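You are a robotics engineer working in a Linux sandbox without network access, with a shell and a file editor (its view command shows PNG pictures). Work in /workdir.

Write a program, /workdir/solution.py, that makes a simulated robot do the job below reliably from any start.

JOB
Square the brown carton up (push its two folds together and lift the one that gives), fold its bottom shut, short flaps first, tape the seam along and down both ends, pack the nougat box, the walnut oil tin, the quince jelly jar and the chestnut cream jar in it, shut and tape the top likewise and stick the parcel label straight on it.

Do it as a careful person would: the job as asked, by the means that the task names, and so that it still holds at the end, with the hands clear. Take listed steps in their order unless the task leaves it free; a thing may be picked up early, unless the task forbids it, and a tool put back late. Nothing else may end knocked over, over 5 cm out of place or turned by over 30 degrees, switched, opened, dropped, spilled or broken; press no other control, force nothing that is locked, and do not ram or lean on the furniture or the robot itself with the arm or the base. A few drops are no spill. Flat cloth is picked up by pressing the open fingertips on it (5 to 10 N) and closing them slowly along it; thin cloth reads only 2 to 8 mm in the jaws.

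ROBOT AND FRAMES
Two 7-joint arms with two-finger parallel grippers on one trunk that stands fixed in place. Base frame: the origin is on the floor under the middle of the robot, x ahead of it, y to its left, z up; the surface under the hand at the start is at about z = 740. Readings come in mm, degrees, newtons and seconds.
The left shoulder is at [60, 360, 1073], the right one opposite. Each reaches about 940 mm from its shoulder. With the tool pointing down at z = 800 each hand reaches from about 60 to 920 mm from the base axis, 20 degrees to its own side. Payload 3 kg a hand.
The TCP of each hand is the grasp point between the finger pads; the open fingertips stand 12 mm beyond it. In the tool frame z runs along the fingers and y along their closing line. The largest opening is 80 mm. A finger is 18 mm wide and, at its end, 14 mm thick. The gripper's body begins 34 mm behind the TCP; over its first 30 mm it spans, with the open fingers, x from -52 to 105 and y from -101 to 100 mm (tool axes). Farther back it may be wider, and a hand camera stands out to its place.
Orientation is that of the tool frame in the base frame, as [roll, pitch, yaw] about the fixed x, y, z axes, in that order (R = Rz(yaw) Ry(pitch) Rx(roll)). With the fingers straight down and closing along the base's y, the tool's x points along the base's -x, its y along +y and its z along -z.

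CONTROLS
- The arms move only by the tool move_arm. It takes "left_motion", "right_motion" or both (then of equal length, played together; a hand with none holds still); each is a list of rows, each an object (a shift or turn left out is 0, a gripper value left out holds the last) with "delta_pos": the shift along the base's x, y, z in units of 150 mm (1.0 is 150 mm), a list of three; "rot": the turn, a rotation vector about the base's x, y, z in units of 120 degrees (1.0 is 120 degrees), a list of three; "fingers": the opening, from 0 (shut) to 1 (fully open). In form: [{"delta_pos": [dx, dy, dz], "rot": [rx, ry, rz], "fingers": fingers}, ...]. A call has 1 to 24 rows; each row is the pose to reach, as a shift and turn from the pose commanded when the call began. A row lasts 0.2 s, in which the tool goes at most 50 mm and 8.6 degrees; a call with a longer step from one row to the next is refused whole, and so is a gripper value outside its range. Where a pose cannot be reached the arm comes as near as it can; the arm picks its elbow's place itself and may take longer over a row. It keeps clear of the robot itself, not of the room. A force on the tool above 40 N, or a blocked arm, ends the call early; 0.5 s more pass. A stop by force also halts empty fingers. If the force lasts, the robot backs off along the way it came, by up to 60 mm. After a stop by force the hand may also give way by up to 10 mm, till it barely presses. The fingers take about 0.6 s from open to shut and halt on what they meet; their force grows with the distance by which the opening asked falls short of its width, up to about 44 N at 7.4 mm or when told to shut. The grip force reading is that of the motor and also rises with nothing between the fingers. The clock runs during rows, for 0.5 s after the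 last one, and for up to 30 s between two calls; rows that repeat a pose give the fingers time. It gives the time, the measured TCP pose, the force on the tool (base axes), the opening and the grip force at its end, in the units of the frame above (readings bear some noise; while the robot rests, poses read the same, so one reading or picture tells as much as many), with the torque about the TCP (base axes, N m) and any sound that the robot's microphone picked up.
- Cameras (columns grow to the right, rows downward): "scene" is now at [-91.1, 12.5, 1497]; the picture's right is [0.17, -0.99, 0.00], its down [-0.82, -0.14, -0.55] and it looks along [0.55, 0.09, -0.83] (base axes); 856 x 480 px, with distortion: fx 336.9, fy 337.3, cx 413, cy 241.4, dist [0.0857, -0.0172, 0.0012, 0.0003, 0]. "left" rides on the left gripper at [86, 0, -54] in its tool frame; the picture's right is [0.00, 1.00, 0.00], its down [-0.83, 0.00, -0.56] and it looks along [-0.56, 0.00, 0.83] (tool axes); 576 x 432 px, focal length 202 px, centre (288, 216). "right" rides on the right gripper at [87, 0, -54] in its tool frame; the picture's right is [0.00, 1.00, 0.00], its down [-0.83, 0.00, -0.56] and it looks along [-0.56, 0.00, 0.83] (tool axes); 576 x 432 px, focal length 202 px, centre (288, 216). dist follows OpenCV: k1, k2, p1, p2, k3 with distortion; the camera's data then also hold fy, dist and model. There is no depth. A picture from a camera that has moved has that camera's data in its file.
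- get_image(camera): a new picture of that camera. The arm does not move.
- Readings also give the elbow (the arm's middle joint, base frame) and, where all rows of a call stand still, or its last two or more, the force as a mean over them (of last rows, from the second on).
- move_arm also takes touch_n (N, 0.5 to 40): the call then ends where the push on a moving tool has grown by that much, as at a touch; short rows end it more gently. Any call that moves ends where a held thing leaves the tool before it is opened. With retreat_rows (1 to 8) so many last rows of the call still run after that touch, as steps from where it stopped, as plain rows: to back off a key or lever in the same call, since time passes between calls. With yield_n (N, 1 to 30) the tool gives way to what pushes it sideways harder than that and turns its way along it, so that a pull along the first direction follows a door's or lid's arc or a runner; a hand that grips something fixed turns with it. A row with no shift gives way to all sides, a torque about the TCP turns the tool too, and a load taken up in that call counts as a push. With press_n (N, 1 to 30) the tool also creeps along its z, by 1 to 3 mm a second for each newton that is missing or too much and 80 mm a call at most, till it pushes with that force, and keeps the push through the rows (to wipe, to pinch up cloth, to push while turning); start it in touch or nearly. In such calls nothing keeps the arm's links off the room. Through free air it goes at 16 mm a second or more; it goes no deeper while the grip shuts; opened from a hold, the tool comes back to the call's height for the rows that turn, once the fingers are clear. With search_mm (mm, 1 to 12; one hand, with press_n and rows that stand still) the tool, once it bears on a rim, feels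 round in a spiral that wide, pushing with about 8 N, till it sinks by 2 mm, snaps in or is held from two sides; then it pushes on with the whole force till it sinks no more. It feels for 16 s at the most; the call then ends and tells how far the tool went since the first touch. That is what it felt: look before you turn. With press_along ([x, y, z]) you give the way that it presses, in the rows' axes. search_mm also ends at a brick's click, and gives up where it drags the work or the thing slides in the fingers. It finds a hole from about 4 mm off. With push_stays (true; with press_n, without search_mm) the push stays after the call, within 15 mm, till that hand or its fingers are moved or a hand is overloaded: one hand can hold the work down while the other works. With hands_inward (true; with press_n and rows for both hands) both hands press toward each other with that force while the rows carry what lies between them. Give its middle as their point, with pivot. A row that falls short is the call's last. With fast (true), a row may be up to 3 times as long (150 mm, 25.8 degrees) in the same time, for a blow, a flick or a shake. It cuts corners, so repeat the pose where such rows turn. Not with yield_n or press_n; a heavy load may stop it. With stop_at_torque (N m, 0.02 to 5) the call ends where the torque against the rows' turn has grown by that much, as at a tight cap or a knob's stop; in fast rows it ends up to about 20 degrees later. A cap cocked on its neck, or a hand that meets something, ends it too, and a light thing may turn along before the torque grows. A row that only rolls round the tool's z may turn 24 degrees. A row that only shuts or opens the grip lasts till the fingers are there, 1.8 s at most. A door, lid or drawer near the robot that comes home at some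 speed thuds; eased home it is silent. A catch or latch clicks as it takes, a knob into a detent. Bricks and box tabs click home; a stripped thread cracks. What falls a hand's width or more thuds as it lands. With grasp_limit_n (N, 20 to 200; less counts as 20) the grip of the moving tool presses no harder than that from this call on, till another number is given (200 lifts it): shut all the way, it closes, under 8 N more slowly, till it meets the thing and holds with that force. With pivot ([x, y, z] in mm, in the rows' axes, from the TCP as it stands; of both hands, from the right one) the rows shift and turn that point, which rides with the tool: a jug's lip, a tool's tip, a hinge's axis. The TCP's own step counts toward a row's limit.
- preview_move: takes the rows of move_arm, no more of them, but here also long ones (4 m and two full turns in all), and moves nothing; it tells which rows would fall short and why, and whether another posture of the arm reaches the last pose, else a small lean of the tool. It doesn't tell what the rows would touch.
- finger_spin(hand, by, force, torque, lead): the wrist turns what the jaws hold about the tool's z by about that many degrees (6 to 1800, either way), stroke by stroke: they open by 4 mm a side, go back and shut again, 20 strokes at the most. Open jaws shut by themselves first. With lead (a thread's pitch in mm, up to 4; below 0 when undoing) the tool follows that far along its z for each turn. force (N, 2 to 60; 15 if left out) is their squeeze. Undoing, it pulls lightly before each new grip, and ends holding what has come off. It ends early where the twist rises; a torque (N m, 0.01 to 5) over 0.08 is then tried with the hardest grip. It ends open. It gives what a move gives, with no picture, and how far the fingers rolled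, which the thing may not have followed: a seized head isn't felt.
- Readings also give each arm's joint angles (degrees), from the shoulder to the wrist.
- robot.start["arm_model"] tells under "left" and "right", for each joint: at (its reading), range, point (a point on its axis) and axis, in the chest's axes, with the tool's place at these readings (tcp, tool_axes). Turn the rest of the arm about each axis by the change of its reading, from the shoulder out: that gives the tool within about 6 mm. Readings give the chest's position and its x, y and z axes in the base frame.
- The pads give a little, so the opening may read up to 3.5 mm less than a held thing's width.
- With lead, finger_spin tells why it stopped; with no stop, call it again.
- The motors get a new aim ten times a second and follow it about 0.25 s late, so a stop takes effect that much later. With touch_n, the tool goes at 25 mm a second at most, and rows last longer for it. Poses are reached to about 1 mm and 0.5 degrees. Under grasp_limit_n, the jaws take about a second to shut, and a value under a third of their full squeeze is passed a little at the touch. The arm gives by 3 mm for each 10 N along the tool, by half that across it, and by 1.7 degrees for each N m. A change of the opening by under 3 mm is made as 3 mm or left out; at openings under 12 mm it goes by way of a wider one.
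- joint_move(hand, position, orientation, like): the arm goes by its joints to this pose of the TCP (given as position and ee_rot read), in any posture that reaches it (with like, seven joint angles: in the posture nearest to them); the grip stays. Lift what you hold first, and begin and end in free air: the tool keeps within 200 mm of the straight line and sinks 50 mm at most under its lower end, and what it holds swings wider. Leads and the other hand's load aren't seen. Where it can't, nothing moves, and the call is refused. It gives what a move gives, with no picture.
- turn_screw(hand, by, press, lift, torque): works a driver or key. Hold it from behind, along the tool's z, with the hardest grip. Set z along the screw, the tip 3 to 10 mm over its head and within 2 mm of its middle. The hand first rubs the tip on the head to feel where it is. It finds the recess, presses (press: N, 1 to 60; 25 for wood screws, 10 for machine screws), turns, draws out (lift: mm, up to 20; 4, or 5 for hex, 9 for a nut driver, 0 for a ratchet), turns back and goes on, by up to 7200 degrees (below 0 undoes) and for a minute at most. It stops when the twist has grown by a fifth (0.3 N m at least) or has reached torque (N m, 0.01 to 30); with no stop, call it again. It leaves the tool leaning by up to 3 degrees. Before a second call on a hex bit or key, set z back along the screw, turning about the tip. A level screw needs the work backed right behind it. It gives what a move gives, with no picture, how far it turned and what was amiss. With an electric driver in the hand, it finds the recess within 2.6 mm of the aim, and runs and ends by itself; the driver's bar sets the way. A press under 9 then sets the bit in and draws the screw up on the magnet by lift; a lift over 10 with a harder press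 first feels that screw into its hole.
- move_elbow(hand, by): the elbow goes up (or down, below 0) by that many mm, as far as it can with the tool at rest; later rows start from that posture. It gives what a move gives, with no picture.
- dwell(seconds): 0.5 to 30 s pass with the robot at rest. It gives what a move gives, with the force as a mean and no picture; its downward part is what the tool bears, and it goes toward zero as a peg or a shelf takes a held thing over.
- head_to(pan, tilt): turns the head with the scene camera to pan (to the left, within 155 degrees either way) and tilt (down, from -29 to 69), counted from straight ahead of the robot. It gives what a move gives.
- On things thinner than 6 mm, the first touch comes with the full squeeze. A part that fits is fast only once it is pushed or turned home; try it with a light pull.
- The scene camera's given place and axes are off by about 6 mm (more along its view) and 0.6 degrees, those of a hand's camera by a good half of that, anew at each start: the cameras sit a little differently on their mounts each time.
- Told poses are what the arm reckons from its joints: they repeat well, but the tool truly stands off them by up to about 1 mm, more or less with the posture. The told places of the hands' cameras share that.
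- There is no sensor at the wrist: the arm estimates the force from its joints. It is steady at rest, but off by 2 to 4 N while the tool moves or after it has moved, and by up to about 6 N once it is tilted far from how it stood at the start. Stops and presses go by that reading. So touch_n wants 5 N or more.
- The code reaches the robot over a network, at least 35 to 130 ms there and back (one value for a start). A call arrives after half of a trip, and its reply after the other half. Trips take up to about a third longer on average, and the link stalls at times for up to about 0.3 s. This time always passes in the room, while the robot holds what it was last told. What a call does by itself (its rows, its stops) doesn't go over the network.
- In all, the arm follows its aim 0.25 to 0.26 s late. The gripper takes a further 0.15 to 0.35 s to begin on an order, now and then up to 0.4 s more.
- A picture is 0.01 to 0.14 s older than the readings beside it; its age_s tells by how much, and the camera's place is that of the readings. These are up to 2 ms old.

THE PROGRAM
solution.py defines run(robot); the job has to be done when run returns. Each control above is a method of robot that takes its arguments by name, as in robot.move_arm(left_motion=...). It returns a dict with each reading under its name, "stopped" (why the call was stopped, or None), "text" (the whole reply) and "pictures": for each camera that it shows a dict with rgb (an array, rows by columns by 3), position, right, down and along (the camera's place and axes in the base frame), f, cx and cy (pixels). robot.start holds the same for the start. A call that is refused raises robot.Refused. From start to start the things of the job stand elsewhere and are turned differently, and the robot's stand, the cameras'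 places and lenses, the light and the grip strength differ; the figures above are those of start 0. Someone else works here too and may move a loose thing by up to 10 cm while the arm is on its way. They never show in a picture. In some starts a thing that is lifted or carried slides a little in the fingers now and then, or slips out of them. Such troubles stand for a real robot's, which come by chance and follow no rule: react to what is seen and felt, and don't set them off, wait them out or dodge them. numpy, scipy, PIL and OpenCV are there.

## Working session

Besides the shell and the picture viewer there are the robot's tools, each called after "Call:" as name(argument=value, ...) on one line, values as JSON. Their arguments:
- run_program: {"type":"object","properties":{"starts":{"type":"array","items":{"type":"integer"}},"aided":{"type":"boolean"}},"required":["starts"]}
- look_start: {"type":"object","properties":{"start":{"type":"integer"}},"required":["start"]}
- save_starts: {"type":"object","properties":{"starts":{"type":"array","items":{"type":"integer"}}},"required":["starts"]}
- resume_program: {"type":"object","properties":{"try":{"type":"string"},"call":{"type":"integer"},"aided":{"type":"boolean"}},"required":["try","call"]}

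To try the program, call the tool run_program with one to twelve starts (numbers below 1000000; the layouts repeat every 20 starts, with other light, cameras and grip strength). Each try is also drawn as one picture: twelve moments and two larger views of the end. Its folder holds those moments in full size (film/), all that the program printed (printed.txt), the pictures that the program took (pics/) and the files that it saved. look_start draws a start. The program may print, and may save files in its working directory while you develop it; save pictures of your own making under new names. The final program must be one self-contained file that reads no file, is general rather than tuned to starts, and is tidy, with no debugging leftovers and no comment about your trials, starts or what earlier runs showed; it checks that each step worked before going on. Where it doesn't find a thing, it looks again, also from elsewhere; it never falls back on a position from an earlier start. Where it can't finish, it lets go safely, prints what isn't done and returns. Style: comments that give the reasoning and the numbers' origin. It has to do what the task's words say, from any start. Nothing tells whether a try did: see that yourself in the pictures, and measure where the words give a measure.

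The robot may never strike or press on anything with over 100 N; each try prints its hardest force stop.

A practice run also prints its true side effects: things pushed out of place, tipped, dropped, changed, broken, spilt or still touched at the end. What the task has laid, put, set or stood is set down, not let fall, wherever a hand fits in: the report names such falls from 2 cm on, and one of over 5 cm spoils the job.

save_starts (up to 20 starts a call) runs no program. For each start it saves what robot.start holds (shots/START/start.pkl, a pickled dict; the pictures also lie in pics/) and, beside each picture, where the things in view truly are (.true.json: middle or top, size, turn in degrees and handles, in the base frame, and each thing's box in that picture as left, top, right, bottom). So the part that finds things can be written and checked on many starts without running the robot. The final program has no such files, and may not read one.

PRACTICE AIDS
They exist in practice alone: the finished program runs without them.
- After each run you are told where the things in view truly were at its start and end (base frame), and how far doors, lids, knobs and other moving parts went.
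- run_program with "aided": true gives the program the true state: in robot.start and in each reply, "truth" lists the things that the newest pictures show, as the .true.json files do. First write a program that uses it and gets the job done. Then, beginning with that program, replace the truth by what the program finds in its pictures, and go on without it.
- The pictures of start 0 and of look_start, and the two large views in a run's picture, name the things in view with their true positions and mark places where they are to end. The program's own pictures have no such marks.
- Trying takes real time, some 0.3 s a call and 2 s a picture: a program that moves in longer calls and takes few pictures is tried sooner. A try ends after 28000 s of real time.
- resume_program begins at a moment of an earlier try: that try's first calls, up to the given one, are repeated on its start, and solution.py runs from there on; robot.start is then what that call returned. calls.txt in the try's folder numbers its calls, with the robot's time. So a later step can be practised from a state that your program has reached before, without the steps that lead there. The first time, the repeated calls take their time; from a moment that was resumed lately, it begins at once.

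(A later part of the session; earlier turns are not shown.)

```bash
cd /workdir && cmp solution.py dev/clean_116.py && echo "solution = clean_116"; diff -r src dev/src_116; ls runs | tail -3; pgrep -fa dryfuzz; sed -n '/    def crank/,/    def fold(/p' src/d_job.py; sed -n '/    def left_stop/,/    def prise/p' src/d_job.py
```

```text
solution = clean_116
diff -r src/d_job.py dev/src_116/d_job.py
883c883
<         for hand, aheads in (('left', (45, 35, 25, 15, 55)), ('right', (30, 20, 40, 50, 10))):
---
>         for hand, aheads in (('left', (45, 35, 25, 55)), ('right', (30, 20, 40, 50))):
116_start170
116_start173
116_start175
    def crank(self, carton):
        """Takes the raised fold between the open fingers and swings it well past upright, as it springs back."""
        rig, u = self.rig, carton.u
        front = carton.wall('front')[0]
        self.expected = [carton.but(skew=a, foot=front + u * HALF_SHORT * cosd(a)) for a in (77, 45, 13)]

        def notch(a, gap=None):
            """One finger lies outside the fold, the other so far above the upper wall (below 0 it presses)."""
            gap = np.interp(a, [72, 88, 100, 130], [1, -5.5, -5, -2.5]) if gap is None else gap
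            lean = np.interp(a, [10, 30, 110, 150], [20, 25, 25, 10])
            out, up = 150 * cosd(a), 150 * sind(a)
            z = up + CARD + gap - 45 * sind(lean)
            corners = [(out + CARD * sind(a), up - CARD * cosd(a)), (out, up + CARD)]
            touches = [x - (height - z) * sind(lean) / cosd(lean) for x, height in corners if height > z]
            if a > 30 and z < corners[0][1]:
                touches.append(out + ((z - up) * cosd(a) + CARD) / sind(a))
            R = leaning(-carton.v, u, lean)
            return place(front + u * (HALF_LONG + max(touches)) + Z * z, R, (0, 22.5 * np.sign(R[:, 1] @ u), 12))

        first = max(10, min(carton.skew - 3, 60))
        rise, over = np.r_[first, np.arange(first + 3, 92, 4), 92], [notch(a) for a in np.linspace(94, 131, 15)]
        right, left = [notch(a) for a in rise], [self.left_stop(carton, max(a, 60), -1 - 2.5 * (a > 70)) for a in rise]
        start = shifted(right[0], u * 4)
        rig.prepare(fingers=0, right=[start] + right + over, left=left[:1] + left + left[-1:] * 15)
        rig.grip('right', 45)
        rig.move(left=shifted(left[0], Z * 40 - u * 12), right=shifted(start, Z * 50))
        rig.move(left=shifted(left[0], -u * 12), right=start, step=6)
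        rig.move(left=left[0], step=4)
        rig.move(left=left, right=right, step=4, swing=3)
        tr(rig, 'at 92')
        rig.slide('left', -u * 10, step=1.5)                # past upright the right finger alone pins the carton down
        tr(rig, 'free')
        rig.slide('left', Z * 60 - u * 15)
        rig.rise('left')
        rig.move(right=over, step=4)
        tr(rig, 'at 131')
        rig.move(right=[notch(a, -3.5) for a in np.linspace(129, 80, 22)], step=5)
        rig.move(right=[notch(80, 4)] + [notch(a, 4) for a in range(78, 65, -2)], step=1.5)
        rig.slide('right', u * 20 + Z * 80, step=8)

    # -------------------------------------------------------------------------------------------------- folding

    def fold(self):
    def left_stop(carton, angle, push):
        """The left fingers' side against the left fold. As the wall there rises they lean away, and then climb it."""
        lean, up = np.interp(angle, [30, 60, 85], [0, 27, 42]), np.interp(angle, [60, 85], [0, 30])
        fold = level(carton.wall('front')[0] - carton.u * HALF_LONG)
        return place(fold + carton.u * (push + up * cosd(angle)) + Z * (1 + 18 * sind(lean) + up * sind(angle)),
                     leaning(-carton.u, -carton.u, lean), EDGE)

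    def prise(self, carton):
```

```bash
cd /workdir && dev/final && cp solution.py dev/clean_117.py && rm -rf dev/src_117 && cp -r src dev/src_117 && export OMP_NUM_THREADS=1 && (nohup timeout 3300 python3 dev/dryfuzz.py 3 13 17 19 12 14 16 18 1 5 15 0 2 3 4 6 7 8 9 10 11 > /tmp/f3 2>&1 && nohup timeout 1600 python3 dev/dryfuzz.py 4 1 5 11 13 17 19 12 14 16 18 15 0 2 3 4 6 7 8 > /tmp/f4 2>&1) > /dev/null 2>&1 &
sleep 3; cd /workdir; cmp solution.py dev/clean_117.py && wc -l solution.py
```

```text
2244 lines; long: []
2243 solution.py
```

Call:
run_program(starts=[161,181,160,171,172,174,176,177,178,179,185,193])

```text
start 161: the program ran to its end; ended at 2223 s after 1193 calls; force stops 0; side effects: none; picture: runs/118_start161/film.png
truly, at the start (base frame, mm): brown carton middle [409.0, -202.0, 742.0], turned -98.0 degrees; nougat box middle [369.0, 122.0, 757.0], turned 90.0 degrees; brown carton inside top [365.0, -196.0, 818.0], turned -98.0 degrees; walnut oil tin middle [412.0, -15.0, 773.0], turned 83.0 degrees; quince jelly jar middle [268.0, 227.0, 771.0], turned 79.0 degrees; chestnut cream jar middle [279.0, 25.0, 771.0], turned -78.0 degrees; parcel label middle [446.0, 129.0, 815.0], turned -78.0 degrees; leaflet middle [663.0, -262.0, 873.0], turned -104.0 degrees; label feeder middle [484.0, 137.0, 777.0], turned -78.0 degrees; brown carton front top flap middle [497.0, -215.0, 742.0], turned to 0.0 degrees (shut 90.0, open 0.0); brown carton left top flap middle [498.0, -179.0, 748.0], turned to 0.0 degrees (shut 90.0, open 0.0); brown carton back top flap middle [477.0, -363.0, 751.0], turned to 0.0 degrees (shut 90.0, open 0.0); brown carton left wall middle [414.0, -168.0, 748.0], turned to 2.0 degrees (shut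 90.0, open 0.0); brown carton back wall middle [389.0, -351.0, 751.0], turned to 178.0 degrees (shut 90.0, open 0.0); brown carton left bottom flap middle [330.0, -156.0, 748.0], turned to 0.0 degrees (shut 90.0, open 0.0); brown carton front bottom flap middle [321.0, -190.0, 742.0], turned to 0.0 degrees (shut 90.0, open 0.0)
truly, at the end (base frame, mm): brown carton middle [416.0, -70.0, 792.0], turned -55.0 degrees; parcel label middle [324.0, -136.0, 845.0], turned -146.0 degrees; red tape gun middle [401.0, -618.0, 769.0], turned 13.0 degrees
truly, parts that move: brown carton front top flap turns from 90 (shut) to 0 (open) degrees: 0 at the start, -92.2 to 90.3 on the way, 90.1 at the end; brown carton left top flap turns from 90 (shut) to 0 (open) degrees: 0 at the start, -16.6 to 109.7 on the way, 89.8 at the end; brown carton back top flap turns from 90 (shut) to 0 (open) degrees: 0 at the start, -98 to 90.2 on the way, 90.1 at the end; brown carton left wall turns from 90 (shut) to 0 (open) degrees: 2 at the start, 2 to 132.2 on the way, 89.7 at the end; brown carton back wall turns from 90 (shut) to 0 (open) degrees: 178 at the start, 47.8 to 178 on the way, 90.3 at the end; brown carton left bottom flap turns from 90 (shut) to 0 (open) degrees: 0 at the start, -0.1 to 111.5 on the way, 89.7 at the end; brown carton front bottom flap turns from 90 (shut) to 0 (open) degrees: 0 at the start, -1 to 90.1 on the way, 90 at the end; brown carton back bottom flap turns from 90 (shut) to 0 (open) degrees: 0 at the start, -2 to 90 on the way, 90 at the end

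start 181: the program ran to its end; ended at 1084 s after 604 calls; force stops 0; side effects: none; picture: runs/118_start181/film.png
truly, at the start (base frame, mm): nougat box middle [369.0, 122.0, 757.0], turned 90.0 degrees; brown carton inside top [365.0, -196.0, 818.0], turned -98.0 degrees; walnut oil tin middle [412.0, -15.0, 773.0], turned 83.0 degrees; quince jelly jar middle [268.0, 227.0, 771.0], turned 79.0 degrees; chestnut cream jar middle [279.0, 25.0, 771.0], turned -78.0 degrees; parcel label middle [446.0, 129.0, 815.0], turned -78.0 degrees; leaflet middle [663.0, -262.0, 873.0], turned -104.0 degrees; brown carton left top flap middle [498.0, -179.0, 748.0], turned to 0.0 degrees (shut 90.0, open 0.0); brown carton front top flap middle [497.0, -215.0, 742.0], turned to 0.0 degrees (shut 90.0, open 0.0); brown carton left wall middle [414.0, -168.0, 748.0], turned to 2.0 degrees (shut 90.0, open 0.0); brown carton back top flap middle [477.0, -363.0, 751.0], turned to 0.0 degrees (shut 90.0, open 0.0); brown carton back wall middle [389.0, -351.0, 751.0], turned to 178.0 degrees (shut 90.0, open 0.0); brown carton left bottom flap middle [330.0, -156.0, 748.0], turned to 0.0 degrees (shut 90.0, open 0.0); brown carton front bottom flap middle [321.0, -190.0, 742.0], turned to 0.0 degrees (shut 90.0, open 0.0); label feeder middle [484.0, 137.0, 777.0], turned -78.0 degrees; brown carton back bottom flap middle [301.0, -338.0, 751.0], turned to 0.0 degrees (shut 90.0, open 0.0)
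truly, at the end (base frame, mm): brown carton middle [299.0, -188.0, 866.0], turned -50.0 degrees; nougat box middle [369.0, 122.0, 757.0], turned 90.0 degrees; brown carton inside top [359.0, -139.0, 911.0], turned -50.0 degrees; walnut oil tin middle [485.0, -30.0, 773.0], turned 87.0 degrees; quince jelly jar middle [268.0, 227.0, 771.0], turned 79.0 degrees; chestnut cream jar middle [260.0, 63.0, 771.0], turned -78.0 degrees; parcel label middle [446.0, 129.0, 815.0], turned -78.0 degrees; red tape gun middle [402.0, -617.0, 769.0], turned 14.0 degrees
truly, parts that move: brown carton left top flap turns from 90 (shut) to 0 (open) degrees: 0 at the start, 0 to 0 on the way, 0 at the end; brown carton front top flap turns from 90 (shut) to 0 (open) degrees: 0 at the start, -1.2 to 6.5 on the way, 0.6 at the end; brown carton left wall turns from 90 (shut) to 0 (open) degrees: 2 at the start, 2 to 132.3 on the way, 89.9 at the end; brown carton back top flap turns from 90 (shut) to 0 (open) degrees: 0 at the start, 0 to 3 on the way, 1.9 at the end; brown carton back wall turns from 90 (shut) to 0 (open) degrees: 178 at the start, 47.7 to 178 on the way, 90.1 at the end; brown carton left bottom flap turns from 90 (shut) to 0 (open) degrees: 0 at the start, -0.1 to 109.6 on the way, 89.7 at the end; brown carton front bottom flap turns from 90 (shut) to 0 (open) degrees: 0 at the start, -1.4 to 90 on the way, 90 at the end; brown carton back bottom flap turns from 90 (shut) to 0 (open) degrees: 0 at the start, -4.3 to 90 on the way, 90 at the end
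While trying to tape the seam: neither arm finds a way
While trying to tape the seam: neither arm finds a way
While trying to tape the seam: neither arm finds a way
While trying to tape the seam: neither arm finds a way
While trying to tape the seam: neither arm finds a way
While trying to tape the seam: neither arm finds a way
While trying to tape the seam: neither arm finds a way
While trying to tape the seam: neither arm finds a way
While trying to tape the seam: neither arm finds a way
While trying to tape the seam: neither arm finds a way
While trying to tape the seam: neither arm finds a way
While trying to tape the seam: neither arm finds a way
While trying to tape the seam: neither arm finds a way
Stopped: could not tape the seam. Not done: tape the bottom; turn the carton over; pack the goods; fold the top; tape the top; stick the label on.
While working with the tape gun: the tape gun is not where it seemed to be

start 160: the program ran to its end; ended at 2132 s after 1135 calls; force stops 0; side effects: none; picture: runs/118_start160/film.png
truly, at the start (base frame, mm): brown carton middle [420.0, -57.0, 742.0], turned -92.0 degrees; nougat box middle [260.0, 105.0, 757.0], turned -107.0 degrees; brown carton inside top [376.0, -56.0, 818.0], turned -92.0 degrees; walnut oil tin middle [510.0, 254.0, 773.0], turned -23.0 degrees; quince jelly jar middle [346.0, 102.0, 771.0], turned 167.0 degrees; chestnut cream jar middle [334.0, 205.0, 771.0], turned 157.0 degrees; parcel label middle [468.0, 135.0, 815.0], turned -79.0 degrees; leaflet middle [712.0, -142.0, 873.0], turned -91.0 degrees; brown carton back top flap middle [504.0, -210.0, 751.0], turned to 0.0 degrees (shut 90.0, open 0.0); brown carton front top flap middle [509.0, -60.0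, 742.0], turned to 0.0 degrees (shut 90.0, open 0.0); brown carton left top flap middle [506.0, -25.0, 748.0], turned to 0.0 degrees (shut 90.0, open 0.0); brown carton back wall middle [416.0, -207.0, 751.0], turned to 178.0 degrees (shut 90.0, open 0.0); brown carton left wall middle [421.0, -22.0, 748.0], turned to 2.0 degrees (shut 90.0, open 0.0); label feeder middle [506.0, 142.0, 777.0], turned -79.0 degrees; brown carton back bottom flap middle [327.0, -204.0, 751.0], turned to 0.0 degrees (shut 90.0, open 0.0); red tape gun middle [402.0, -414.0, 769.0], turned 13.0 degrees
truly, at the end (base frame, mm): brown carton middle [498.0, -141.0, 792.0], turned -55.0 degrees; parcel label middle [408.0, -206.0, 845.0], turned -145.0 degrees; red tape gun middle [402.0, -414.0, 769.0], turned 13.0 degrees
truly, parts that move: brown carton back top flap turns from 90 (shut) to 0 (open) degrees: 0 at the start, -96.7 to 90 on the way, 90 at the end; brown carton front top flap turns from 90 (shut) to 0 (open) degrees: 0 at the start, -92.5 to 90.1 on the way, 89.9 at the end; brown carton left top flap turns from 90 (shut) to 0 (open) degrees: 0 at the start, -16.6 to 109.3 on the way, 89.7 at the end; brown carton back wall turns from 90 (shut) to 0 (open) degrees: 178 at the start, 48.1 to 178 on the way, 90.2 at the end; brown carton left wall turns from 90 (shut) to 0 (open) degrees: 2 at the start, 2 to 131.9 on the way, 89.8 at the end; brown carton back bottom flap turns from 90 (shut) to 0 (open) degrees: 0 at the start, -2.1 to 90.2 on the way, 90 at the end; brown carton front bottom flap turns from 90 (shut) to 0 (open) degrees: 0 at the start, -1.9 to 90.3 on the way, 90 at the end; brown carton right wall turns from 90 (shut) to 0 (open) degrees: 2 at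 the start, 2 to 131.9 on the way, 89.8 at the end

start 171: the program ran to its end; ended at 2176 s after 1128 calls; force stops 0; side effects: none; picture: runs/118_start171/film.png
truly, at the start (base frame, mm): brown carton middle [425.0, -163.0, 742.0], turned -66.0 degrees; nougat box middle [551.0, 262.0, 757.0], turned 19.0 degrees; brown carton inside top [384.0, -181.0, 818.0], turned -66.0 degrees; walnut oil tin middle [328.0, 67.0, 773.0], turned 89.0 degrees; quince jelly jar middle [387.0, 186.0, 771.0], turned -7.0 degrees; chestnut cream jar middle [310.0, 165.0, 771.0], turned -106.0 degrees; parcel label middle [538.0, 72.0, 815.0], turned -84.0 degrees; brown carton back top flap middle [567.0, -263.0, 751.0], turned to 0.0 degrees (shut 90.0, open 0.0); leaflet middle [791.0, -169.0, 873.0], turned -87.0 degrees; brown carton back wall middle [486.0, -299.0, 751.0], turned to 178.0 degrees (shut 90.0, open 0.0); label feeder middle [576.0, 76.0, 777.0], turned -84.0 degrees; brown carton front top flap middle [505.0, -126.0, 742.0], turned to 0.0 degrees (shut 90.0, open 0.0); brown carton back bottom flap middle [405.0, -336.0, 751.0], turned to 0.0 degrees (shut 90.0, open 0.0); brown carton left top flap middle [487.0, -96.0, 748.0], turned to 0.0 degrees (shut 90.0, open 0.0); red tape gun middle [565.0, -525.0, 769.0], turned 8.0 degrees; brown carton left wall middle [410.0, -131.0, 748.0], turned to 2.0 degrees (shut 90.0, open 0.0)
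truly, at the end (base frame, mm): brown carton middle [535.0, -140.0, 792.0], turned -54.0 degrees; parcel label middle [443.0, -204.0, 845.0], turned -144.0 degrees; red tape gun middle [566.0, -525.0, 769.0], turned 8.0 degrees
truly, parts that move: brown carton back top flap turns from 90 (shut) to 0 (open) degrees: 0 at the start, -99 to 89.9 on the way, 89.9 at the end; brown carton back wall turns from 90 (shut) to 0 (open) degrees: 178 at the start, 47.8 to 178 on the way, 90.2 at the end; brown carton front top flap turns from 90 (shut) to 0 (open) degrees: 0 at the start, -94.2 to 90 on the way, 89.9 at the end; brown carton back bottom flap turns from 90 (shut) to 0 (open) degrees: 0 at the start, -5 to 90.2 on the way, 90 at the end; brown carton left top flap turns from 90 (shut) to 0 (open) degrees: 0 at the start, -19.6 to 109.4 on the way, 89.7 at the end; brown carton left wall turns from 90 (shut) to 0 (open) degrees: 2 at the start, 2 to 132.2 on the way, 89.8 at the end; brown carton front bottom flap turns from 90 (shut) to 0 (open) degrees: 0 at the start, -1.5 to 90.3 on the way, 90 at the end; brown carton left bottom flap turns from 90 (shut) to 0 (open) degrees: 0 at the start, 0 to 108.1 on the way, 89.7 at the end

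start 172: the program ran to its end; ended at 2787 s after 1703 calls; force stops 0; side effects: none; picture: runs/118_start172/film.png
truly, at the start (base frame, mm): brown carton middle [356.0, -67.0, 742.0], turned -91.0 degrees; nougat box middle [301.0, 184.0, 757.0], turned 35.0 degrees; brown carton inside top [312.0, -66.0, 818.0], turned -91.0 degrees; walnut oil tin middle [491.0, 358.0, 773.0], turned 97.0 degrees; quince jelly jar middle [284.0, 272.0, 771.0], turned -173.0 degrees; chestnut cream jar middle [343.0, 407.0, 771.0], turned -53.0 degrees; parcel label middle [393.0, 175.0, 815.0], turned -95.0 degrees; brown carton left top flap middle [442.0, -33.0, 748.0], turned to 0.0 degrees (shut 90.0, open 0.0); brown carton front top flap middle [445.0, -68.0, 742.0], turned to 0.0 degrees (shut 90.0, open 0.0); brown carton back top flap middle [444.0, -218.0, 751.0], turned to 0.0 degrees (shut 90.0, open 0.0); label feeder middle [431.0, 171.0, 777.0], turned -95.0 degrees; brown carton left wall middle [357.0, -32.0, 748.0], turned to 2.0 degrees (shut 90.0, open 0.0); brown carton back wall middle [355.0, -217.0, 751.0], turned to 178.0 degrees (shut 90.0, open 0.0); leaflet middle [806.0, 18.0, 873.0], turned -94.0 degrees; brown carton left bottom flap middle [272.0, -31.0, 748.0], turned to 0.0 degrees (shut 90.0, open 0.0); brown carton front bottom flap middle [267.0, -66.0, 742.0], turned to 0.0 degrees (shut 90.0, open 0.0)
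truly, at the end (base frame, mm): brown carton middle [425.0, -240.0, 792.0], turned 89.0 degrees; nougat box middle [474.0, -240.0, 761.0], turned -1.0 degrees; brown carton inside top [502.0, -240.0, 748.0], turned 89.0 degrees; walnut oil tin middle [442.0, 271.0, 758.0], turned 5.0 degrees; quince jelly jar middle [284.0, 272.0, 771.0], turned -173.0 degrees; chestnut cream jar middle [343.0, 407.0, 771.0], turned -53.0 degrees; parcel label middle [393.0, 175.0, 815.0], turned -95.0 degrees; red tape gun middle [485.0, -586.0, 769.0], turned 165.0 degrees; brown carton left top flap middle [501.0, -354.0, 877.0], turned to -3.4 degrees (shut 90.0, open 0.0); brown carton left wall middle [501.0, -352.0, 792.0], turned to 89.9 degrees (shut 90.0, open 0.0)
truly, parts that move: brown carton left top flap turns from 90 (shut) to 0 (open) degrees: 0 at the start, -16.7 to 0 on the way, -3.4 at the end; brown carton front top flap turns from 90 (shut) to 0 (open) degrees: 0 at the start, -92.1 to 6.6 on the way, -45.5 at the end; brown carton back top flap turns from 90 (shut) to 0 (open) degrees: 0 at the start, -95.5 to 3.4 on the way, -47.2 at the end; brown carton left wall turns from 90 (shut) to 0 (open) degrees: 2 at the start, 2 to 132.1 on the way, 89.9 at the end; brown carton back wall turns from 90 (shut) to 0 (open) degrees: 178 at the start, 47.9 to 178 on the way, 90.1 at the end; brown carton left bottom flap turns from 90 (shut) to 0 (open) degrees: 0 at the start, -0.1 to 109.3 on the way, 89.7 at the end; brown carton front bottom flap turns from 90 (shut) to 0 (open) degrees: 0 at the start, -1.2 to 90 on the way, 89.9 at the end; brown carton back bottom flap turns from 90 (shut) to 0 (open) degrees: 0 at the start, -3.7 to 90 on the way, 89.9 at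 the end
While trying to pack the walnut oil tin: the walnut oil tin has slipped from the fingers
While trying to pack the walnut oil tin: the walnut oil tin is nowhere to be seen
While trying to pack the walnut oil tin: the walnut oil tin is nowhere to be seen
While trying to pack the walnut oil tin: the walnut oil tin is nowhere to be seen
While trying to pack the walnut oil tin: the walnut oil tin is nowhere to be seen
While trying to pack the walnut oil tin: the walnut oil tin is nowhere to be seen
While trying to pack the walnut oil tin: the walnut oil tin is nowhere to be seen
While trying to pack the walnut oil tin: the walnut oil tin is nowhere to be seen
While trying to pack the walnut oil tin: the walnut oil tin is nowhere to be seen
Stopped: could not pack the walnut oil tin. Not done: pack the goods; fold the top; tape the top; stick the label on.
Not done: put the tape gun back (could not move the tape gun).

start 174: the program ran to its end; ended at 2608 s after 1334 calls; force stops 0; side effects: none; picture: runs/118_start174/film.png
truly, at the start (base frame, mm): brown carton middle [385.0, -175.0, 742.0], turned -90.0 degrees; nougat box middle [349.0, 55.0, 757.0], turned 97.0 degrees; brown carton inside top [340.0, -175.0, 818.0], turned -90.0 degrees; walnut oil tin middle [287.0, 76.0, 773.0], turned 100.0 degrees; quince jelly jar middle [496.0, 162.0, 771.0], turned -3.0 degrees; chestnut cream jar middle [259.0, 161.0, 771.0], turned 148.0 degrees; parcel label middle [493.0, 60.0, 815.0], turned -90.0 degrees; label feeder middle [531.0, 60.0, 777.0], turned -90.0 degrees; leaflet middle [734.0, -250.0, 873.0], turned -90.0 degrees; brown carton back top flap middle [474.0, -325.0, 751.0], turned to 0.0 degrees (shut 90.0,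 open 0.0); brown carton front top flap middle [474.0, -175.0, 742.0], turned to 0.0 degrees (shut 90.0, open 0.0); brown carton left top flap middle [470.0, -140.0, 748.0], turned to 0.0 degrees (shut 90.0, open 0.0); brown carton back wall middle [385.0, -325.0, 751.0], turned to 178.0 degrees (shut 90.0, open 0.0); brown carton left wall middle [385.0, -140.0, 748.0], turned to 2.0 degrees (shut 90.0, open 0.0); brown carton back bottom flap middle [296.0, -325.0, 751.0], turned to 0.0 degrees (shut 90.0, open 0.0); brown carton front bottom flap middle [296.0, -175.0, 742.0], turned to 0.0 degrees (shut 90.0, open 0.0)
truly, at the end (base frame, mm): brown carton middle [516.0, -140.0, 792.0], turned -54.0 degrees; parcel label middle [424.0, -204.0, 845.0], turned -146.0 degrees; red tape gun middle [415.0, -575.0, 769.0], turned 10.0 degrees
truly, parts that move: brown carton back top flap turns from 90 (shut) to 0 (open) degrees: 0 at the start, -98.3 to 90 on the way, 90 at the end; brown carton front top flap turns from 90 (shut) to 0 (open) degrees: 0 at the start, -91.1 to 90 on the way, 89.9 at the end; brown carton left top flap turns from 90 (shut) to 0 (open) degrees: 0 at the start, -20.4 to 109.5 on the way, 89.7 at the end; brown carton back wall turns from 90 (shut) to 0 (open) degrees: 178 at the start, 47.8 to 178 on the way, 90.2 at the end; brown carton left wall turns from 90 (shut) to 0 (open) degrees: 2 at the start, 2 to 132.2 on the way, 89.8 at the end; brown carton back bottom flap turns from 90 (shut) to 0 (open) degrees: 0 at the start, -3.9 to 90.1 on the way, 90 at the end; brown carton front bottom flap turns from 90 (shut) to 0 (open) degrees: 0 at the start, -1.5 to 90.1 on the way, 90 at the end; brown carton right wall turns from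 90 (shut) to 0 (open) degrees: 2 at the start, 2 to 132.2 on the way, 89.8 at the end
While working with the tape gun: stopped in row 12 (right hand): the held thing left the tool; the commanded pose is now the measured one

start 176: the program ran to its end; ended at 2192 s after 1203 calls; force stops 0; side effects: none; picture: runs/118_start176/film.png
truly, at the start (base frame, mm): brown carton middle [385.0, -75.0, 742.0], turned -90.0 degrees; nougat box middle [395.0, 267.0, 757.0], turned 75.0 degrees; brown carton inside top [340.0, -75.0, 818.0], turned -90.0 degrees; walnut oil tin middle [292.0, 268.0, 773.0], turned 108.0 degrees; quince jelly jar middle [290.0, 110.0, 771.0], turned -90.0 degrees; chestnut cream jar middle [390.0, 139.0, 771.0], turned 113.0 degrees; parcel label middle [493.0, 160.0, 815.0], turned -90.0 degrees; leaflet middle [734.0, -150.0, 873.0], turned -90.0 degrees; brown carton back top flap middle [474.0, -225.0, 751.0], turned to 0.0 degrees (shut 90.0, open 0.0); label feeder middle [531.0, 160.0, 777.0], turned -90.0 degrees; brown carton front top flap middle [474.0, -75.0, 742.0], turned to 0.0 degrees (shut 90.0, open 0.0); brown carton left top flap middle [470.0, -40.0, 748.0], turned to 0.0 degrees (shut 90.0, open 0.0); brown carton back wall middle [385.0, -225.0, 751.0], turned to 178.0 degrees (shut 90.0, open 0.0); brown carton left wall middle [385.0, -40.0, 748.0], turned to 2.0 degrees (shut 90.0, open 0.0); brown carton back bottom flap middle [296.0, -225.0, 751.0], turned to 0.0 degrees (shut 90.0, open 0.0); brown carton front bottom flap middle [296.0, -75.0, 742.0], turned to 0.0 degrees (shut 90.0, open 0.0)
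truly, at the end (base frame, mm): brown carton middle [520.0, -148.0, 792.0], turned -60.0 degrees; parcel label middle [421.0, -201.0, 845.0], turned -151.0 degrees; red tape gun middle [414.0, -476.0, 769.0], turned 10.0 degrees
truly, parts that move: brown carton back top flap turns from 90 (shut) to 0 (open) degrees: 0 at the start, -96.6 to 89.9 on the way, 89.9 at the end; brown carton front top flap turns from 90 (shut) to 0 (open) degrees: 0 at the start, -92 to 90 on the way, 89.8 at the end; brown carton left top flap turns from 90 (shut) to 0 (open) degrees: 0 at the start, -16.5 to 109.8 on the way, 89.7 at the end; brown carton back wall turns from 90 (shut) to 0 (open) degrees: 178 at the start, 48 to 178 on the way, 90.2 at the end; brown carton left wall turns from 90 (shut) to 0 (open) degrees: 2 at the start, 2 to 132 on the way, 89.8 at the end; brown carton back bottom flap turns from 90 (shut) to 0 (open) degrees: 0 at the start, -1.5 to 90 on the way, 90 at the end; brown carton front bottom flap turns from 90 (shut) to 0 (open) degrees: 0 at the start, -1.4 to 90 on the way, 90 at the end; brown carton right wall turns from 90 (shut) to 0 (open) degrees: 2 at the start, 2 to 132 on the way, 89.8 at the end
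While working with the tape gun: stopped in row 4 (right hand): the held thing left the tool; the commanded pose is now the measured one

start 177: the program ran to its end; ended at 2401 s after 1336 calls; force stops 1, the hardest at 41 N; side effects: none; picture: runs/118_start177/film.png
truly, at the start (base frame, mm): brown carton middle [525.0, -28.0, 742.0], turned -81.0 degrees; nougat box middle [374.0, 145.0, 757.0], turned -99.0 degrees; brown carton inside top [481.0, -35.0, 818.0], turned -81.0 degrees; walnut oil tin middle [482.0, 168.0, 773.0], turned 150.0 degrees; quince jelly jar middle [427.0, 378.0, 771.0], turned -137.0 degrees; chestnut cream jar middle [539.0, 259.0, 771.0], turned 123.0 degrees; parcel label middle [653.0, 197.0, 815.0], turned -96.0 degrees; brown carton left bottom flap middle [436.0, -7.0, 748.0], turned to 0.0 degrees (shut 90.0, open 0.0); brown carton front bottom flap middle [438.0, -42.0, 742.0], turned to 0.0 degrees (shut 90.0, open 0.0); brown carton left wall middle [520.0, 7.0, 748.0], turned to 2.0 degrees (shut 90.0, open 0.0); brown carton back bottom flap middle [462.0, -190.0, 751.0], turned to 0.0 degrees (shut 90.0, open 0.0); brown carton back wall middle [550.0, -176.0, 751.0], turned to 178.0 degrees (shut 90.0, open 0.0); brown carton left top flap middle [604.0, 21.0, 748.0], turned to 0.0 degrees (shut 90.0, open 0.0); brown carton front top flap middle [613.0, -13.0, 742.0], turned to 0.0 degrees (shut 90.0, open 0.0); label feeder middle [691.0, 193.0, 777.0], turned -96.0 degrees; brown carton back top flap middle [637.0, -161.0, 751.0], turned to 0.0 degrees (shut 90.0, open 0.0)
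truly, at the end (base frame, mm): brown carton middle [537.0, -138.0, 792.0], turned -55.0 degrees; parcel label middle [444.0, -201.0, 845.0], turned -146.0 degrees
truly, parts that move: brown carton left bottom flap turns from 90 (shut) to 0 (open) degrees: 0 at the start, 0 to 108.1 on the way, 89.7 at the end; brown carton front bottom flap turns from 90 (shut) to 0 (open) degrees: 0 at the start, -1.5 to 90.3 on the way, 90 at the end; brown carton left wall turns from 90 (shut) to 0 (open) degrees: 2 at the start, 2 to 132.1 on the way, 89.7 at the end; brown carton back bottom flap turns from 90 (shut) to 0 (open) degrees: 0 at the start, -3 to 90.3 on the way, 90 at the end; brown carton back wall turns from 90 (shut) to 0 (open) degrees: 178 at the start, 47.9 to 178 on the way, 90.3 at the end; brown carton left top flap turns from 90 (shut) to 0 (open) degrees: 0 at the start, -15.8 to 110.4 on the way, 89.7 at the end; brown carton front top flap turns from 90 (shut) to 0 (open) degrees: 0 at the start, -94.9 to 90 on the way, 89.9 at the end; brown carton back top flap turns from 90 (shut) to 0 (open) degrees: 0 at the start, -97.8 to 90 on the way, 90 at the end
While working with the tape gun: stopped in row 24 (right hand): the force on the tool passed its limit at 41 N (the readings are from after the stop); the commanded pose is now the measured one
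While working with the tape gun: stopped in row 6 (right hand): the held thing left the tool; the commanded pose is now the measured one
While working with the tape gun: stopped in row 10 (right hand): the held thing left the tool; the commanded pose is now the measured one

start 178: the program ran to its end; ended at 2259 s after 1197 calls; force stops 0; side effects: none; picture: runs/118_start178/film.png
truly, at the start (base frame, mm): brown carton middle [535.0, -176.0, 742.0], turned -71.0 degrees; nougat box middle [608.0, 236.0, 757.0], turned -176.0 degrees; brown carton inside top [493.0, -191.0, 818.0], turned -71.0 degrees; walnut oil tin middle [439.0, 30.0, 773.0], turned -167.0 degrees; quince jelly jar middle [475.0, 275.0, 771.0], turned -117.0 degrees; chestnut cream jar middle [482.0, 122.0, 771.0], turned -70.0 degrees; parcel label middle [660.0, 105.0, 815.0], turned -90.0 degrees; label feeder middle [698.0, 105.0, 777.0], turned -90.0 degrees; brown carton back wall middle [583.0, -319.0, 751.0], turned to 178.0 degrees (shut 90.0, open 0.0); brown carton back bottom flap middle [499.0, -347.0, 751.0], turned to 0.0 degrees (shut 90.0, open 0.0); brown carton back top flap middle [667.0, -290.0, 751.0], turned to 0.0 degrees (shut 90.0, open 0.0); brown carton front bottom flap middle [451.0, -205.0, 742.0], turned to 0.0 degrees (shut 90.0, open 0.0); brown carton left wall middle [524.0, -143.0, 748.0], turned to 2.0 degrees (shut 90.0, open 0.0); brown carton left bottom flap middle [444.0, -170.0, 748.0], turned to 0.0 degrees (shut 90.0, open 0.0); brown carton front top flap middle [620.0, -148.0, 742.0], turned to 0.0 degrees (shut 90.0, open 0.0); brown carton left top flap middle [605.0, -116.0, 748.0], turned to 0.0 degrees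 (shut 90.0, open 0.0)
truly, at the end (base frame, mm): brown carton middle [548.0, -141.0, 792.0], turned -56.0 degrees; parcel label middle [452.0, -203.0, 845.0], turned -146.0 degrees
truly, parts that move: brown carton back wall turns from 90 (shut) to 0 (open) degrees: 178 at the start, 48.5 to 178 on the way, 90.3 at the end; brown carton back bottom flap turns from 90 (shut) to 0 (open) degrees: 0 at the start, -0.6 to 90 on the way, 90 at the end; brown carton back top flap turns from 90 (shut) to 0 (open) degrees: 0 at the start, -98.5 to 89.9 on the way, 89.8 at the end; brown carton front bottom flap turns from 90 (shut) to 0 (open) degrees: 0 at the start, -1.7 to 90 on the way, 90 at the end; brown carton left wall turns from 90 (shut) to 0 (open) degrees: 2 at the start, 2 to 131.5 on the way, 89.7 at the end; brown carton left bottom flap turns from 90 (shut) to 0 (open) degrees: 0 at the start, 0 to 108.7 on the way, 89.7 at the end; brown carton front top flap turns from 90 (shut) to 0 (open) degrees: 0 at the start, -94.2 to 90 on the way, 89.8 at the end; brown carton left top flap turns from 90 (shut) to 0 (open) degrees: 0 at the start, -20.5 to 109.9 on the way, 89.7 at the end

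start 179: the program ran to its end; ended at 2324 s after 1269 calls; force stops 0; side effects: none; picture: runs/118_start179/film.png
truly, at the start (base frame, mm): brown carton middle [682.0, -180.0, 742.0], turned -85.0 degrees; nougat box middle [628.0, 192.0, 757.0], turned -124.0 degrees; brown carton inside top [638.0, -184.0, 818.0], turned -85.0 degrees; walnut oil tin middle [710.0, -11.0, 773.0], turned 135.0 degrees; quince jelly jar middle [561.0, 6.0, 771.0], turned -175.0 degrees; chestnut cream jar middle [623.0, 78.0, 771.0], turned 85.0 degrees; parcel label middle [737.0, 149.0, 815.0], turned -97.0 degrees; label feeder middle [774.0, 144.0, 777.0], turned -97.0 degrees; brown carton back bottom flap middle [607.0, -337.0, 751.0], turned to 0.0 degrees (shut 90.0, open 0.0); brown carton front bottom flap middle [594.0, -188.0, 742.0], turned to 0.0 degrees (shut 90.0, open 0.0); brown carton left bottom flap middle [594.0, -152.0, 748.0], turned to 0.0 degrees (shut 90.0, open 0.0); brown carton back wall middle [696.0, -329.0, 751.0], turned to 178.0 degrees (shut 90.0, open 0.0); brown carton left wall middle [679.0, -145.0, 748.0], turned to 2.0 degrees (shut 90.0, open 0.0); brown carton back top flap middle [784.0, -321.0, 751.0], turned to 0.0 degrees (shut 90.0, open 0.0); brown carton front top flap middle [771.0, -172.0, 742.0], turned to 0.0 degrees (shut 90.0, open 0.0); brown carton left top flap middle [764.0, -137.0, 748.0], turned to 0.0 degrees (shut 90.0, open 0.0)
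truly, at the end (base frame, mm): brown carton middle [618.0, -147.0, 792.0], turned -56.0 degrees; parcel label middle [523.0, -208.0, 845.0], turned -146.0 degrees
truly, parts that move: brown carton back bottom flap turns from 90 (shut) to 0 (open) degrees: 0 at the start, -2.2 to 90 on the way, 90 at the end; brown carton front bottom flap turns from 90 (shut) to 0 (open) degrees: 0 at the start, -1.1 to 90.2 on the way, 90 at the end; brown carton left bottom flap turns from 90 (shut) to 0 (open) degrees: 0 at the start, -0.1 to 106.3 on the way, 89.7 at the end; brown carton back wall turns from 90 (shut) to 0 (open) degrees: 178 at the start, 48.7 to 178 on the way, 90.5 at the end; brown carton left wall turns from 90 (shut) to 0 (open) degrees: 2 at the start, 2 to 131.3 on the way, 89.5 at the end; brown carton back top flap turns from 90 (shut) to 0 (open) degrees: 0 at the start, -94.6 to 90.1 on the way, 90 at the end; brown carton front top flap turns from 90 (shut) to 0 (open) degrees: 0 at the start, -92.7 to 90.1 on the way, 89.9 at the end; brown carton left top flap turns from 90 (shut) to 0 (open) degrees: 0 at the start, -0.5 to 109.4 on the way, 89.7 at the end
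While trying to tape the seam: left hand out of reach, approached as far as the arm can: row 8 (row 8: the arm would meet the other arm; short by 10.0 mm and 1.0 degrees)

start 185: the program ran to its end; ended at 2488 s after 1348 calls; force stops 0; side effects: none; picture: runs/118_start185/film.png
truly, at the start (base frame, mm): nougat box middle [380.0, 33.0, 757.0], turned 178.0 degrees; brown carton inside top [345.0, -246.0, 818.0], turned -78.0 degrees; walnut oil tin middle [429.0, -63.0, 773.0], turned 1.0 degrees; quince jelly jar middle [284.0, 11.0, 771.0], turned -72.0 degrees; chestnut cream jar middle [342.0, 148.0, 771.0], turned 40.0 degrees; parcel label middle [542.0, 18.0, 815.0], turned -68.0 degrees; brown carton back wall middle [420.0, -383.0, 751.0], turned to 178.0 degrees (shut 90.0, open 0.0); brown carton back top flap middle [506.0, -365.0, 751.0], turned to 0.0 degrees (shut 90.0, open 0.0); brown carton back bottom flap middle [333.0, -401.0, 751.0], turned to 0.0 degrees (shut 90.0, open 0.0); brown carton front top flap middle [475.0, -218.0, 742.0], turned to 0.0 degrees (shut 90.0, open 0.0); brown carton left wall middle [381.0, -202.0, 748.0], turned to 2.0 degrees (shut 90.0, open 0.0); brown carton left top flap middle [464.0, -184.0, 748.0], turned to 0.0 degrees (shut 90.0, open 0.0); brown carton front bottom flap middle [302.0, -255.0, 742.0], turned to 0.0 degrees (shut 90.0, open 0.0); label feeder middle [577.0, 32.0, 777.0], turned -68.0 degrees; brown carton left bottom flap middle [298.0, -220.0, 748.0], turned to 0.0 degrees (shut 90.0, open 0.0); red tape gun middle [427.0, -587.0, 769.0], turned 25.0 degrees
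truly, at the end (base frame, mm): brown carton middle [486.0, -220.0, 792.0], turned -85.0 degrees; parcel label middle [374.0, -231.0, 845.0], turned -175.0 degrees; red tape gun middle [427.0, -586.0, 769.0], turned 25.0 degrees; brown carton right top flap middle [416.0, -301.0, 839.0], turned to 89.7 degrees (shut 90.0, open 0.0); brown carton right wall middle [419.0, -339.0, 792.0], turned to 89.8 degrees (shut 90.0, open 0.0)
truly, parts that move: brown carton back wall turns from 90 (shut) to 0 (open) degrees: 178 at the start, 47.5 to 178 on the way, 90.2 at the end; brown carton back top flap turns from 90 (shut) to 0 (open) degrees: 0 at the start, -97.1 to 90 on the way, 89.9 at the end; brown carton back bottom flap turns from 90 (shut) to 0 (open) degrees: 0 at the start, -4 to 90 on the way, 90 at the end; brown carton front top flap turns from 90 (shut) to 0 (open) degrees: 0 at the start, -91 to 90 on the way, 89.8 at the end; brown carton left wall turns from 90 (shut) to 0 (open) degrees: 2 at the start, 2 to 132.5 on the way, 89.8 at the end; brown carton left top flap turns from 90 (shut) to 0 (open) degrees: 0 at the start, -20.2 to 109.5 on the way, 89.7 at the end; brown carton front bottom flap turns from 90 (shut) to 0 (open) degrees: 0 at the start, -1.4 to 90.1 on the way, 90 at the end; brown carton left bottom flap turns from 90 (shut) to 0 (open) degrees: 0 at the start, -0.1 to 108.8 on the way, 89.7 at the end
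While trying to pack the chestnut cream jar: stopped in row 6 (right hand): the force on the tool changed by as much as was asked; the commanded pose now lies on the row's line, as far along as the tool got
While working with the tape gun: stopped in row 6 (right hand): the held thing left the tool; the commanded pose is now the measured one

start 193: the program ran to its end; ended at 2166 s after 1173 calls; force stops 0; side effects: none; picture: runs/118_start193/film.png
truly, at the start (base frame, mm): brown carton middle [505.0, -144.0, 742.0], turned -99.0 degrees; nougat box middle [505.0, 42.0, 757.0], turned -88.0 degrees; brown carton inside top [461.0, -137.0, 818.0], turned -99.0 degrees; walnut oil tin middle [653.0, 49.0, 773.0], turned -62.0 degrees; quince jelly jar middle [424.0, 49.0, 771.0], turned -25.0 degrees; chestnut cream jar middle [472.0, 179.0, 771.0], turned -13.0 degrees; parcel label middle [598.0, 186.0, 815.0], turned -77.0 degrees; label feeder middle [635.0, 194.0, 777.0], turned -77.0 degrees; brown carton back top flap middle [569.0, -306.0, 751.0], turned to 0.0 degrees (shut 90.0, open 0.0); brown carton back wall middle [481.0, -292.0, 751.0], turned to 178.0 degrees (shut 90.0, open 0.0); red tape gun middle [555.0, -548.0, 769.0], turned 18.0 degrees; brown carton front top flap middle [592.0, -158.0, 742.0], turned to 0.0 degrees (shut 90.0, open 0.0); brown carton back bottom flap middle [393.0, -278.0, 751.0], turned to 0.0 degrees (shut 90.0, open 0.0); brown carton left top flap middle [594.0, -122.0, 748.0], turned to 0.0 degrees (shut 90.0, open 0.0); brown carton left wall middle [510.0, -109.0, 748.0], turned to 2.0 degrees (shut 90.0, open 0.0); brown carton left bottom flap middle [426.0, -96.0, 748.0],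 turned to 0.0 degrees (shut 90.0, open 0.0)
truly, at the end (base frame, mm): brown carton middle [536.0, -139.0, 792.0], turned -54.0 degrees; parcel label middle [442.0, -202.0, 845.0], turned -145.0 degrees; red tape gun middle [556.0, -547.0, 769.0], turned 18.0 degrees
truly, parts that move: brown carton back top flap turns from 90 (shut) to 0 (open) degrees: 0 at the start, -98.4 to 90 on the way, 89.9 at the end; brown carton back wall turns from 90 (shut) to 0 (open) degrees: 178 at the start, 47.5 to 178 on the way, 90.2 at the end; brown carton front top flap turns from 90 (shut) to 0 (open) degrees: 0 at the start, -94 to 90 on the way, 89.9 at the end; brown carton back bottom flap turns from 90 (shut) to 0 (open) degrees: 0 at the start, -0.6 to 90 on the way, 90 at the end; brown carton left top flap turns from 90 (shut) to 0 (open) degrees: 0 at the start, -15.4 to 110.3 on the way, 89.7 at the end; brown carton left wall turns from 90 (shut) to 0 (open) degrees: 2 at the start, 2 to 132.5 on the way, 89.8 at the end; brown carton left bottom flap turns from 90 (shut) to 0 (open) degrees: 0 at the start, 0 to 110.3 on the way, 89.7 at the end; brown carton front bottom flap turns from 90 (shut) to 0 (open) degrees: 0 at the start, -2.3 to 90.1 on the way, 90 at the end
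```

```bash
cd /workdir; cat /tmp/f3 /tmp/f4 | sed 's/ table;/;/g; s/  */ /g' | grep -c "^ok"; cat /tmp/f3 /tmp/f4 | sed 's/ table;/;/g; s/  */ /g' | grep "FAIL\|TROUBLE" | cut -c1-400; sed -n '/    def roller_at/,/    def turn_over/p' src/d_job.py
```

```text
27
    def roller_at(carton, grip, out, up, tilt=35):
        """The hand that holds the roller so far right of the seam's middle and above it, the gun tilted back."""
        axes = turn(carton.v, tilt) @ np.column_stack([-Z, carton.u, -carton.v])
        return compose(place(carton.top + carton.u * out + Z * up, axes, ROLLER), grip)

    def taping_ways(self, carton, stand):
        """Ways from a grip on the gun to the carton's end, as low as things allow, and on along the strip."""
        pick, load = on_gun(stand, WORK_GRIP), load_points(KINDS[GUN].body, WORK_GRIP)
        strip = [self.roller_at(carton, WORK_GRIP, *spot) for spot in (
            (190, 0), (150, -TAB), (126, -TAB), (126, 12), (110, 12, 15), (-25, 12, 15), (-5, 112, 25), (180, 70),
            (190, 0))]
        for lift in (40, 120, 250) * int(self.rig.room(strip, load, GUN) > 0):
            for lead in swings(shifted(pick, Z * lift), strip[0]):
                if self.rig.room(lead, load, GUN, [carton.block(), TABLE_TOP]) > 5:
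                    yield 'right', 60, [pick] + lead + strip[1:] + lead[1::-1] + [pick]

    def tape(self):
        """Two strips that overlap in the middle; each runs up an end wall and along the seam."""
        # The right arm, so near its own shoulder, needs the seam turned a little to the left.
        also = [self.gun_home] if self.carton.shut_below else []
        x = self.carton.foot[0]
        foot = self.free_place(vec(x, np.interp(x, [380, 460], [-100, -170])), CIRCLE, FOOTING * 0.9, also=also)
        foot = self.carton.foot if foot is None else foot
        self.rig.park('left')
        _, yaw, self.gun_stand, _ = self.best(
            ('right', yaw, stand, way) for stand in [self.gun_stand] + self.gun_stands() for yaw in (-60, -50, -70, -40)
            for _, _, way in self.taping_ways(self.carton.but(foot=(x, foot[1]), yaw=yaw), stand))
        note('tape at', foot, yaw, self.gun_stand)
        if not self.gun_at(self.gun_stand, 50):
            self.move_gun([self.gun_stand])

        def go_on(carton):
            eyes, top, u, v = self.eyes, carton.top, carton.u, carton.v
            if strips and not eyes.taped(eyes.views, top - u * 45, top - u * 105, v):
                return self.shift(carton, foot, yaw - 180)
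            if abs(carton.yaw - yaw) > 6:
                return self.shift(carton, foot, yaw)
            if not any(self.taping_ways(carton, self.gun_stand)):         # it has strayed too near to something
                return self.shift(carton, foot, yaw + 45)   # turning it aside and back brings it to its place
            self.lay_strip(carton)
            if GUN in eyes.lost:                            # it may lie where the hand goes next
                self.move_gun([self.gun_stand])
            edge = top + u * (HALF_LONG + CARD)
            near, far = eyes.glance('right', edge + u * 60 + Z * 95, u), eyes.overview(carton.foot)
            beside = near + [view for view in far if view.name == 'right']            # only these see the end wall
            if eyes.taped(near + far, top, edge - u * 8, v) and eyes.taped(beside, edge - Z * 8, edge - Z * 42, v):
                strips.append(carton)
                self.carton = carton.but(shut_above=True)

        strips = []
        self.achieve('tape the seam', lambda c: len(strips) == 2, go_on, tries=15)

    def hold_shut(self, carton):
        """The open left hand presses both long flaps down at the left end, one after the other."""
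        rig, u, v = self.rig, carton.u, carton.v
        R, spot = leaning(u, -u, 25), carton.top - u * 80
        rolled = turn(u, 14) @ R
        way = [place(spot + v * (78 - 76 * sind(a) + CARD * cosd(a)) + Z * (76 * cosd(a) + up), rolled,
                     (-9, 40 * np.sign(rolled[:, 1] @ v), 12)) for a, up in ((28, 21), (28, -16), (46, -12))]
        way += [place(spot + Z * 25, R, EDGE), place(spot, R, EDGE)]
        rig.prepare(fingers=80, left=way)
        rig.move(left=way[0])
        rig.move(left=way[1:], step=5, swing=3)
        rig.slide('left', -Z * 7, step=2)                   # the arm gives: this is about 12 N
        tr(rig, 'hold')

    def lay_strip(self, carton):
        rig, u = self.rig, carton.u
        if GUN in self.eyes.lost:
            raise Cramped('the tape gun is not at hand')
        self.expected = [carton.but(shut_above=True)]
        rig.park('right')
        self.hold_shut(carton)

        def look():
            """The gun may slide or swing in the fingers; it is steered by where it is now."""
            nonlocal grip
            grip = slipped(grip, self.eyes.gun_in_hand(grip, lying) - lying)
            self.pick = compose(compose(way[0], inverse(WORK_GRIP)), grip)
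            gun_truth(rig, grip)

        def at(*spot):
            return self.roller_at(carton, grip, *spot)

        with self.gun_mishaps():
            way = self.take(GUN, lambda gun: self.best(self.taping_ways(carton, (gun.foot, gun.yaw))))[2]
            grip, lying = WORK_GRIP, self.eyes.gun_in_hand(WORK_GRIP)
            rig.move(right=way[1], step=8)
            rig.move(right=way[2:4], step=20, swing=6)
            look()
            if grip[1][:, 2] @ WORK_GRIP[1][:, 2] < cosd(12):
                raise Trouble('the tape gun has swung too far in the fingers')
            # Tape is laid wherever the roller presses with 4 N or more, so both faces are found by touch.
            rig.move(right=at(150, -TAB), step=20)
            rig.move(right=at(132, -TAB), step=5)
            wall = 132 - (rig.feel('right', -u, 5, 17) or 13) - 1
            note('  wall', wall)
            rig.move(right=at(wall, -4), step=4)
            rig.move(right=[at(132, -2), at(130, 20), at(108, 20, 15)], step=6)
            look()
            rig.move(right=at(108, 20, 15), step=6)
            top = 20 - (rig.feel('right', -Z, 6, 17) or 13)
            note('  top', top)
            rig.move(right=at(-25, top, 15), step=5)
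            rig.move(right=at(-5, 112, 25), step=15)        # the tape parts as the gun is lifted
            look()
            rig.move(right=way[-5:-1], step=20, swing=6)
            self.set_gun_down(self.pick)
            self.pick = None
            rig.slide('left', Z * 25, step=8)
            rig.rise('left')

    # --------------------------------------------------------------------------------------------- turning over

    def turn_over(self):
```

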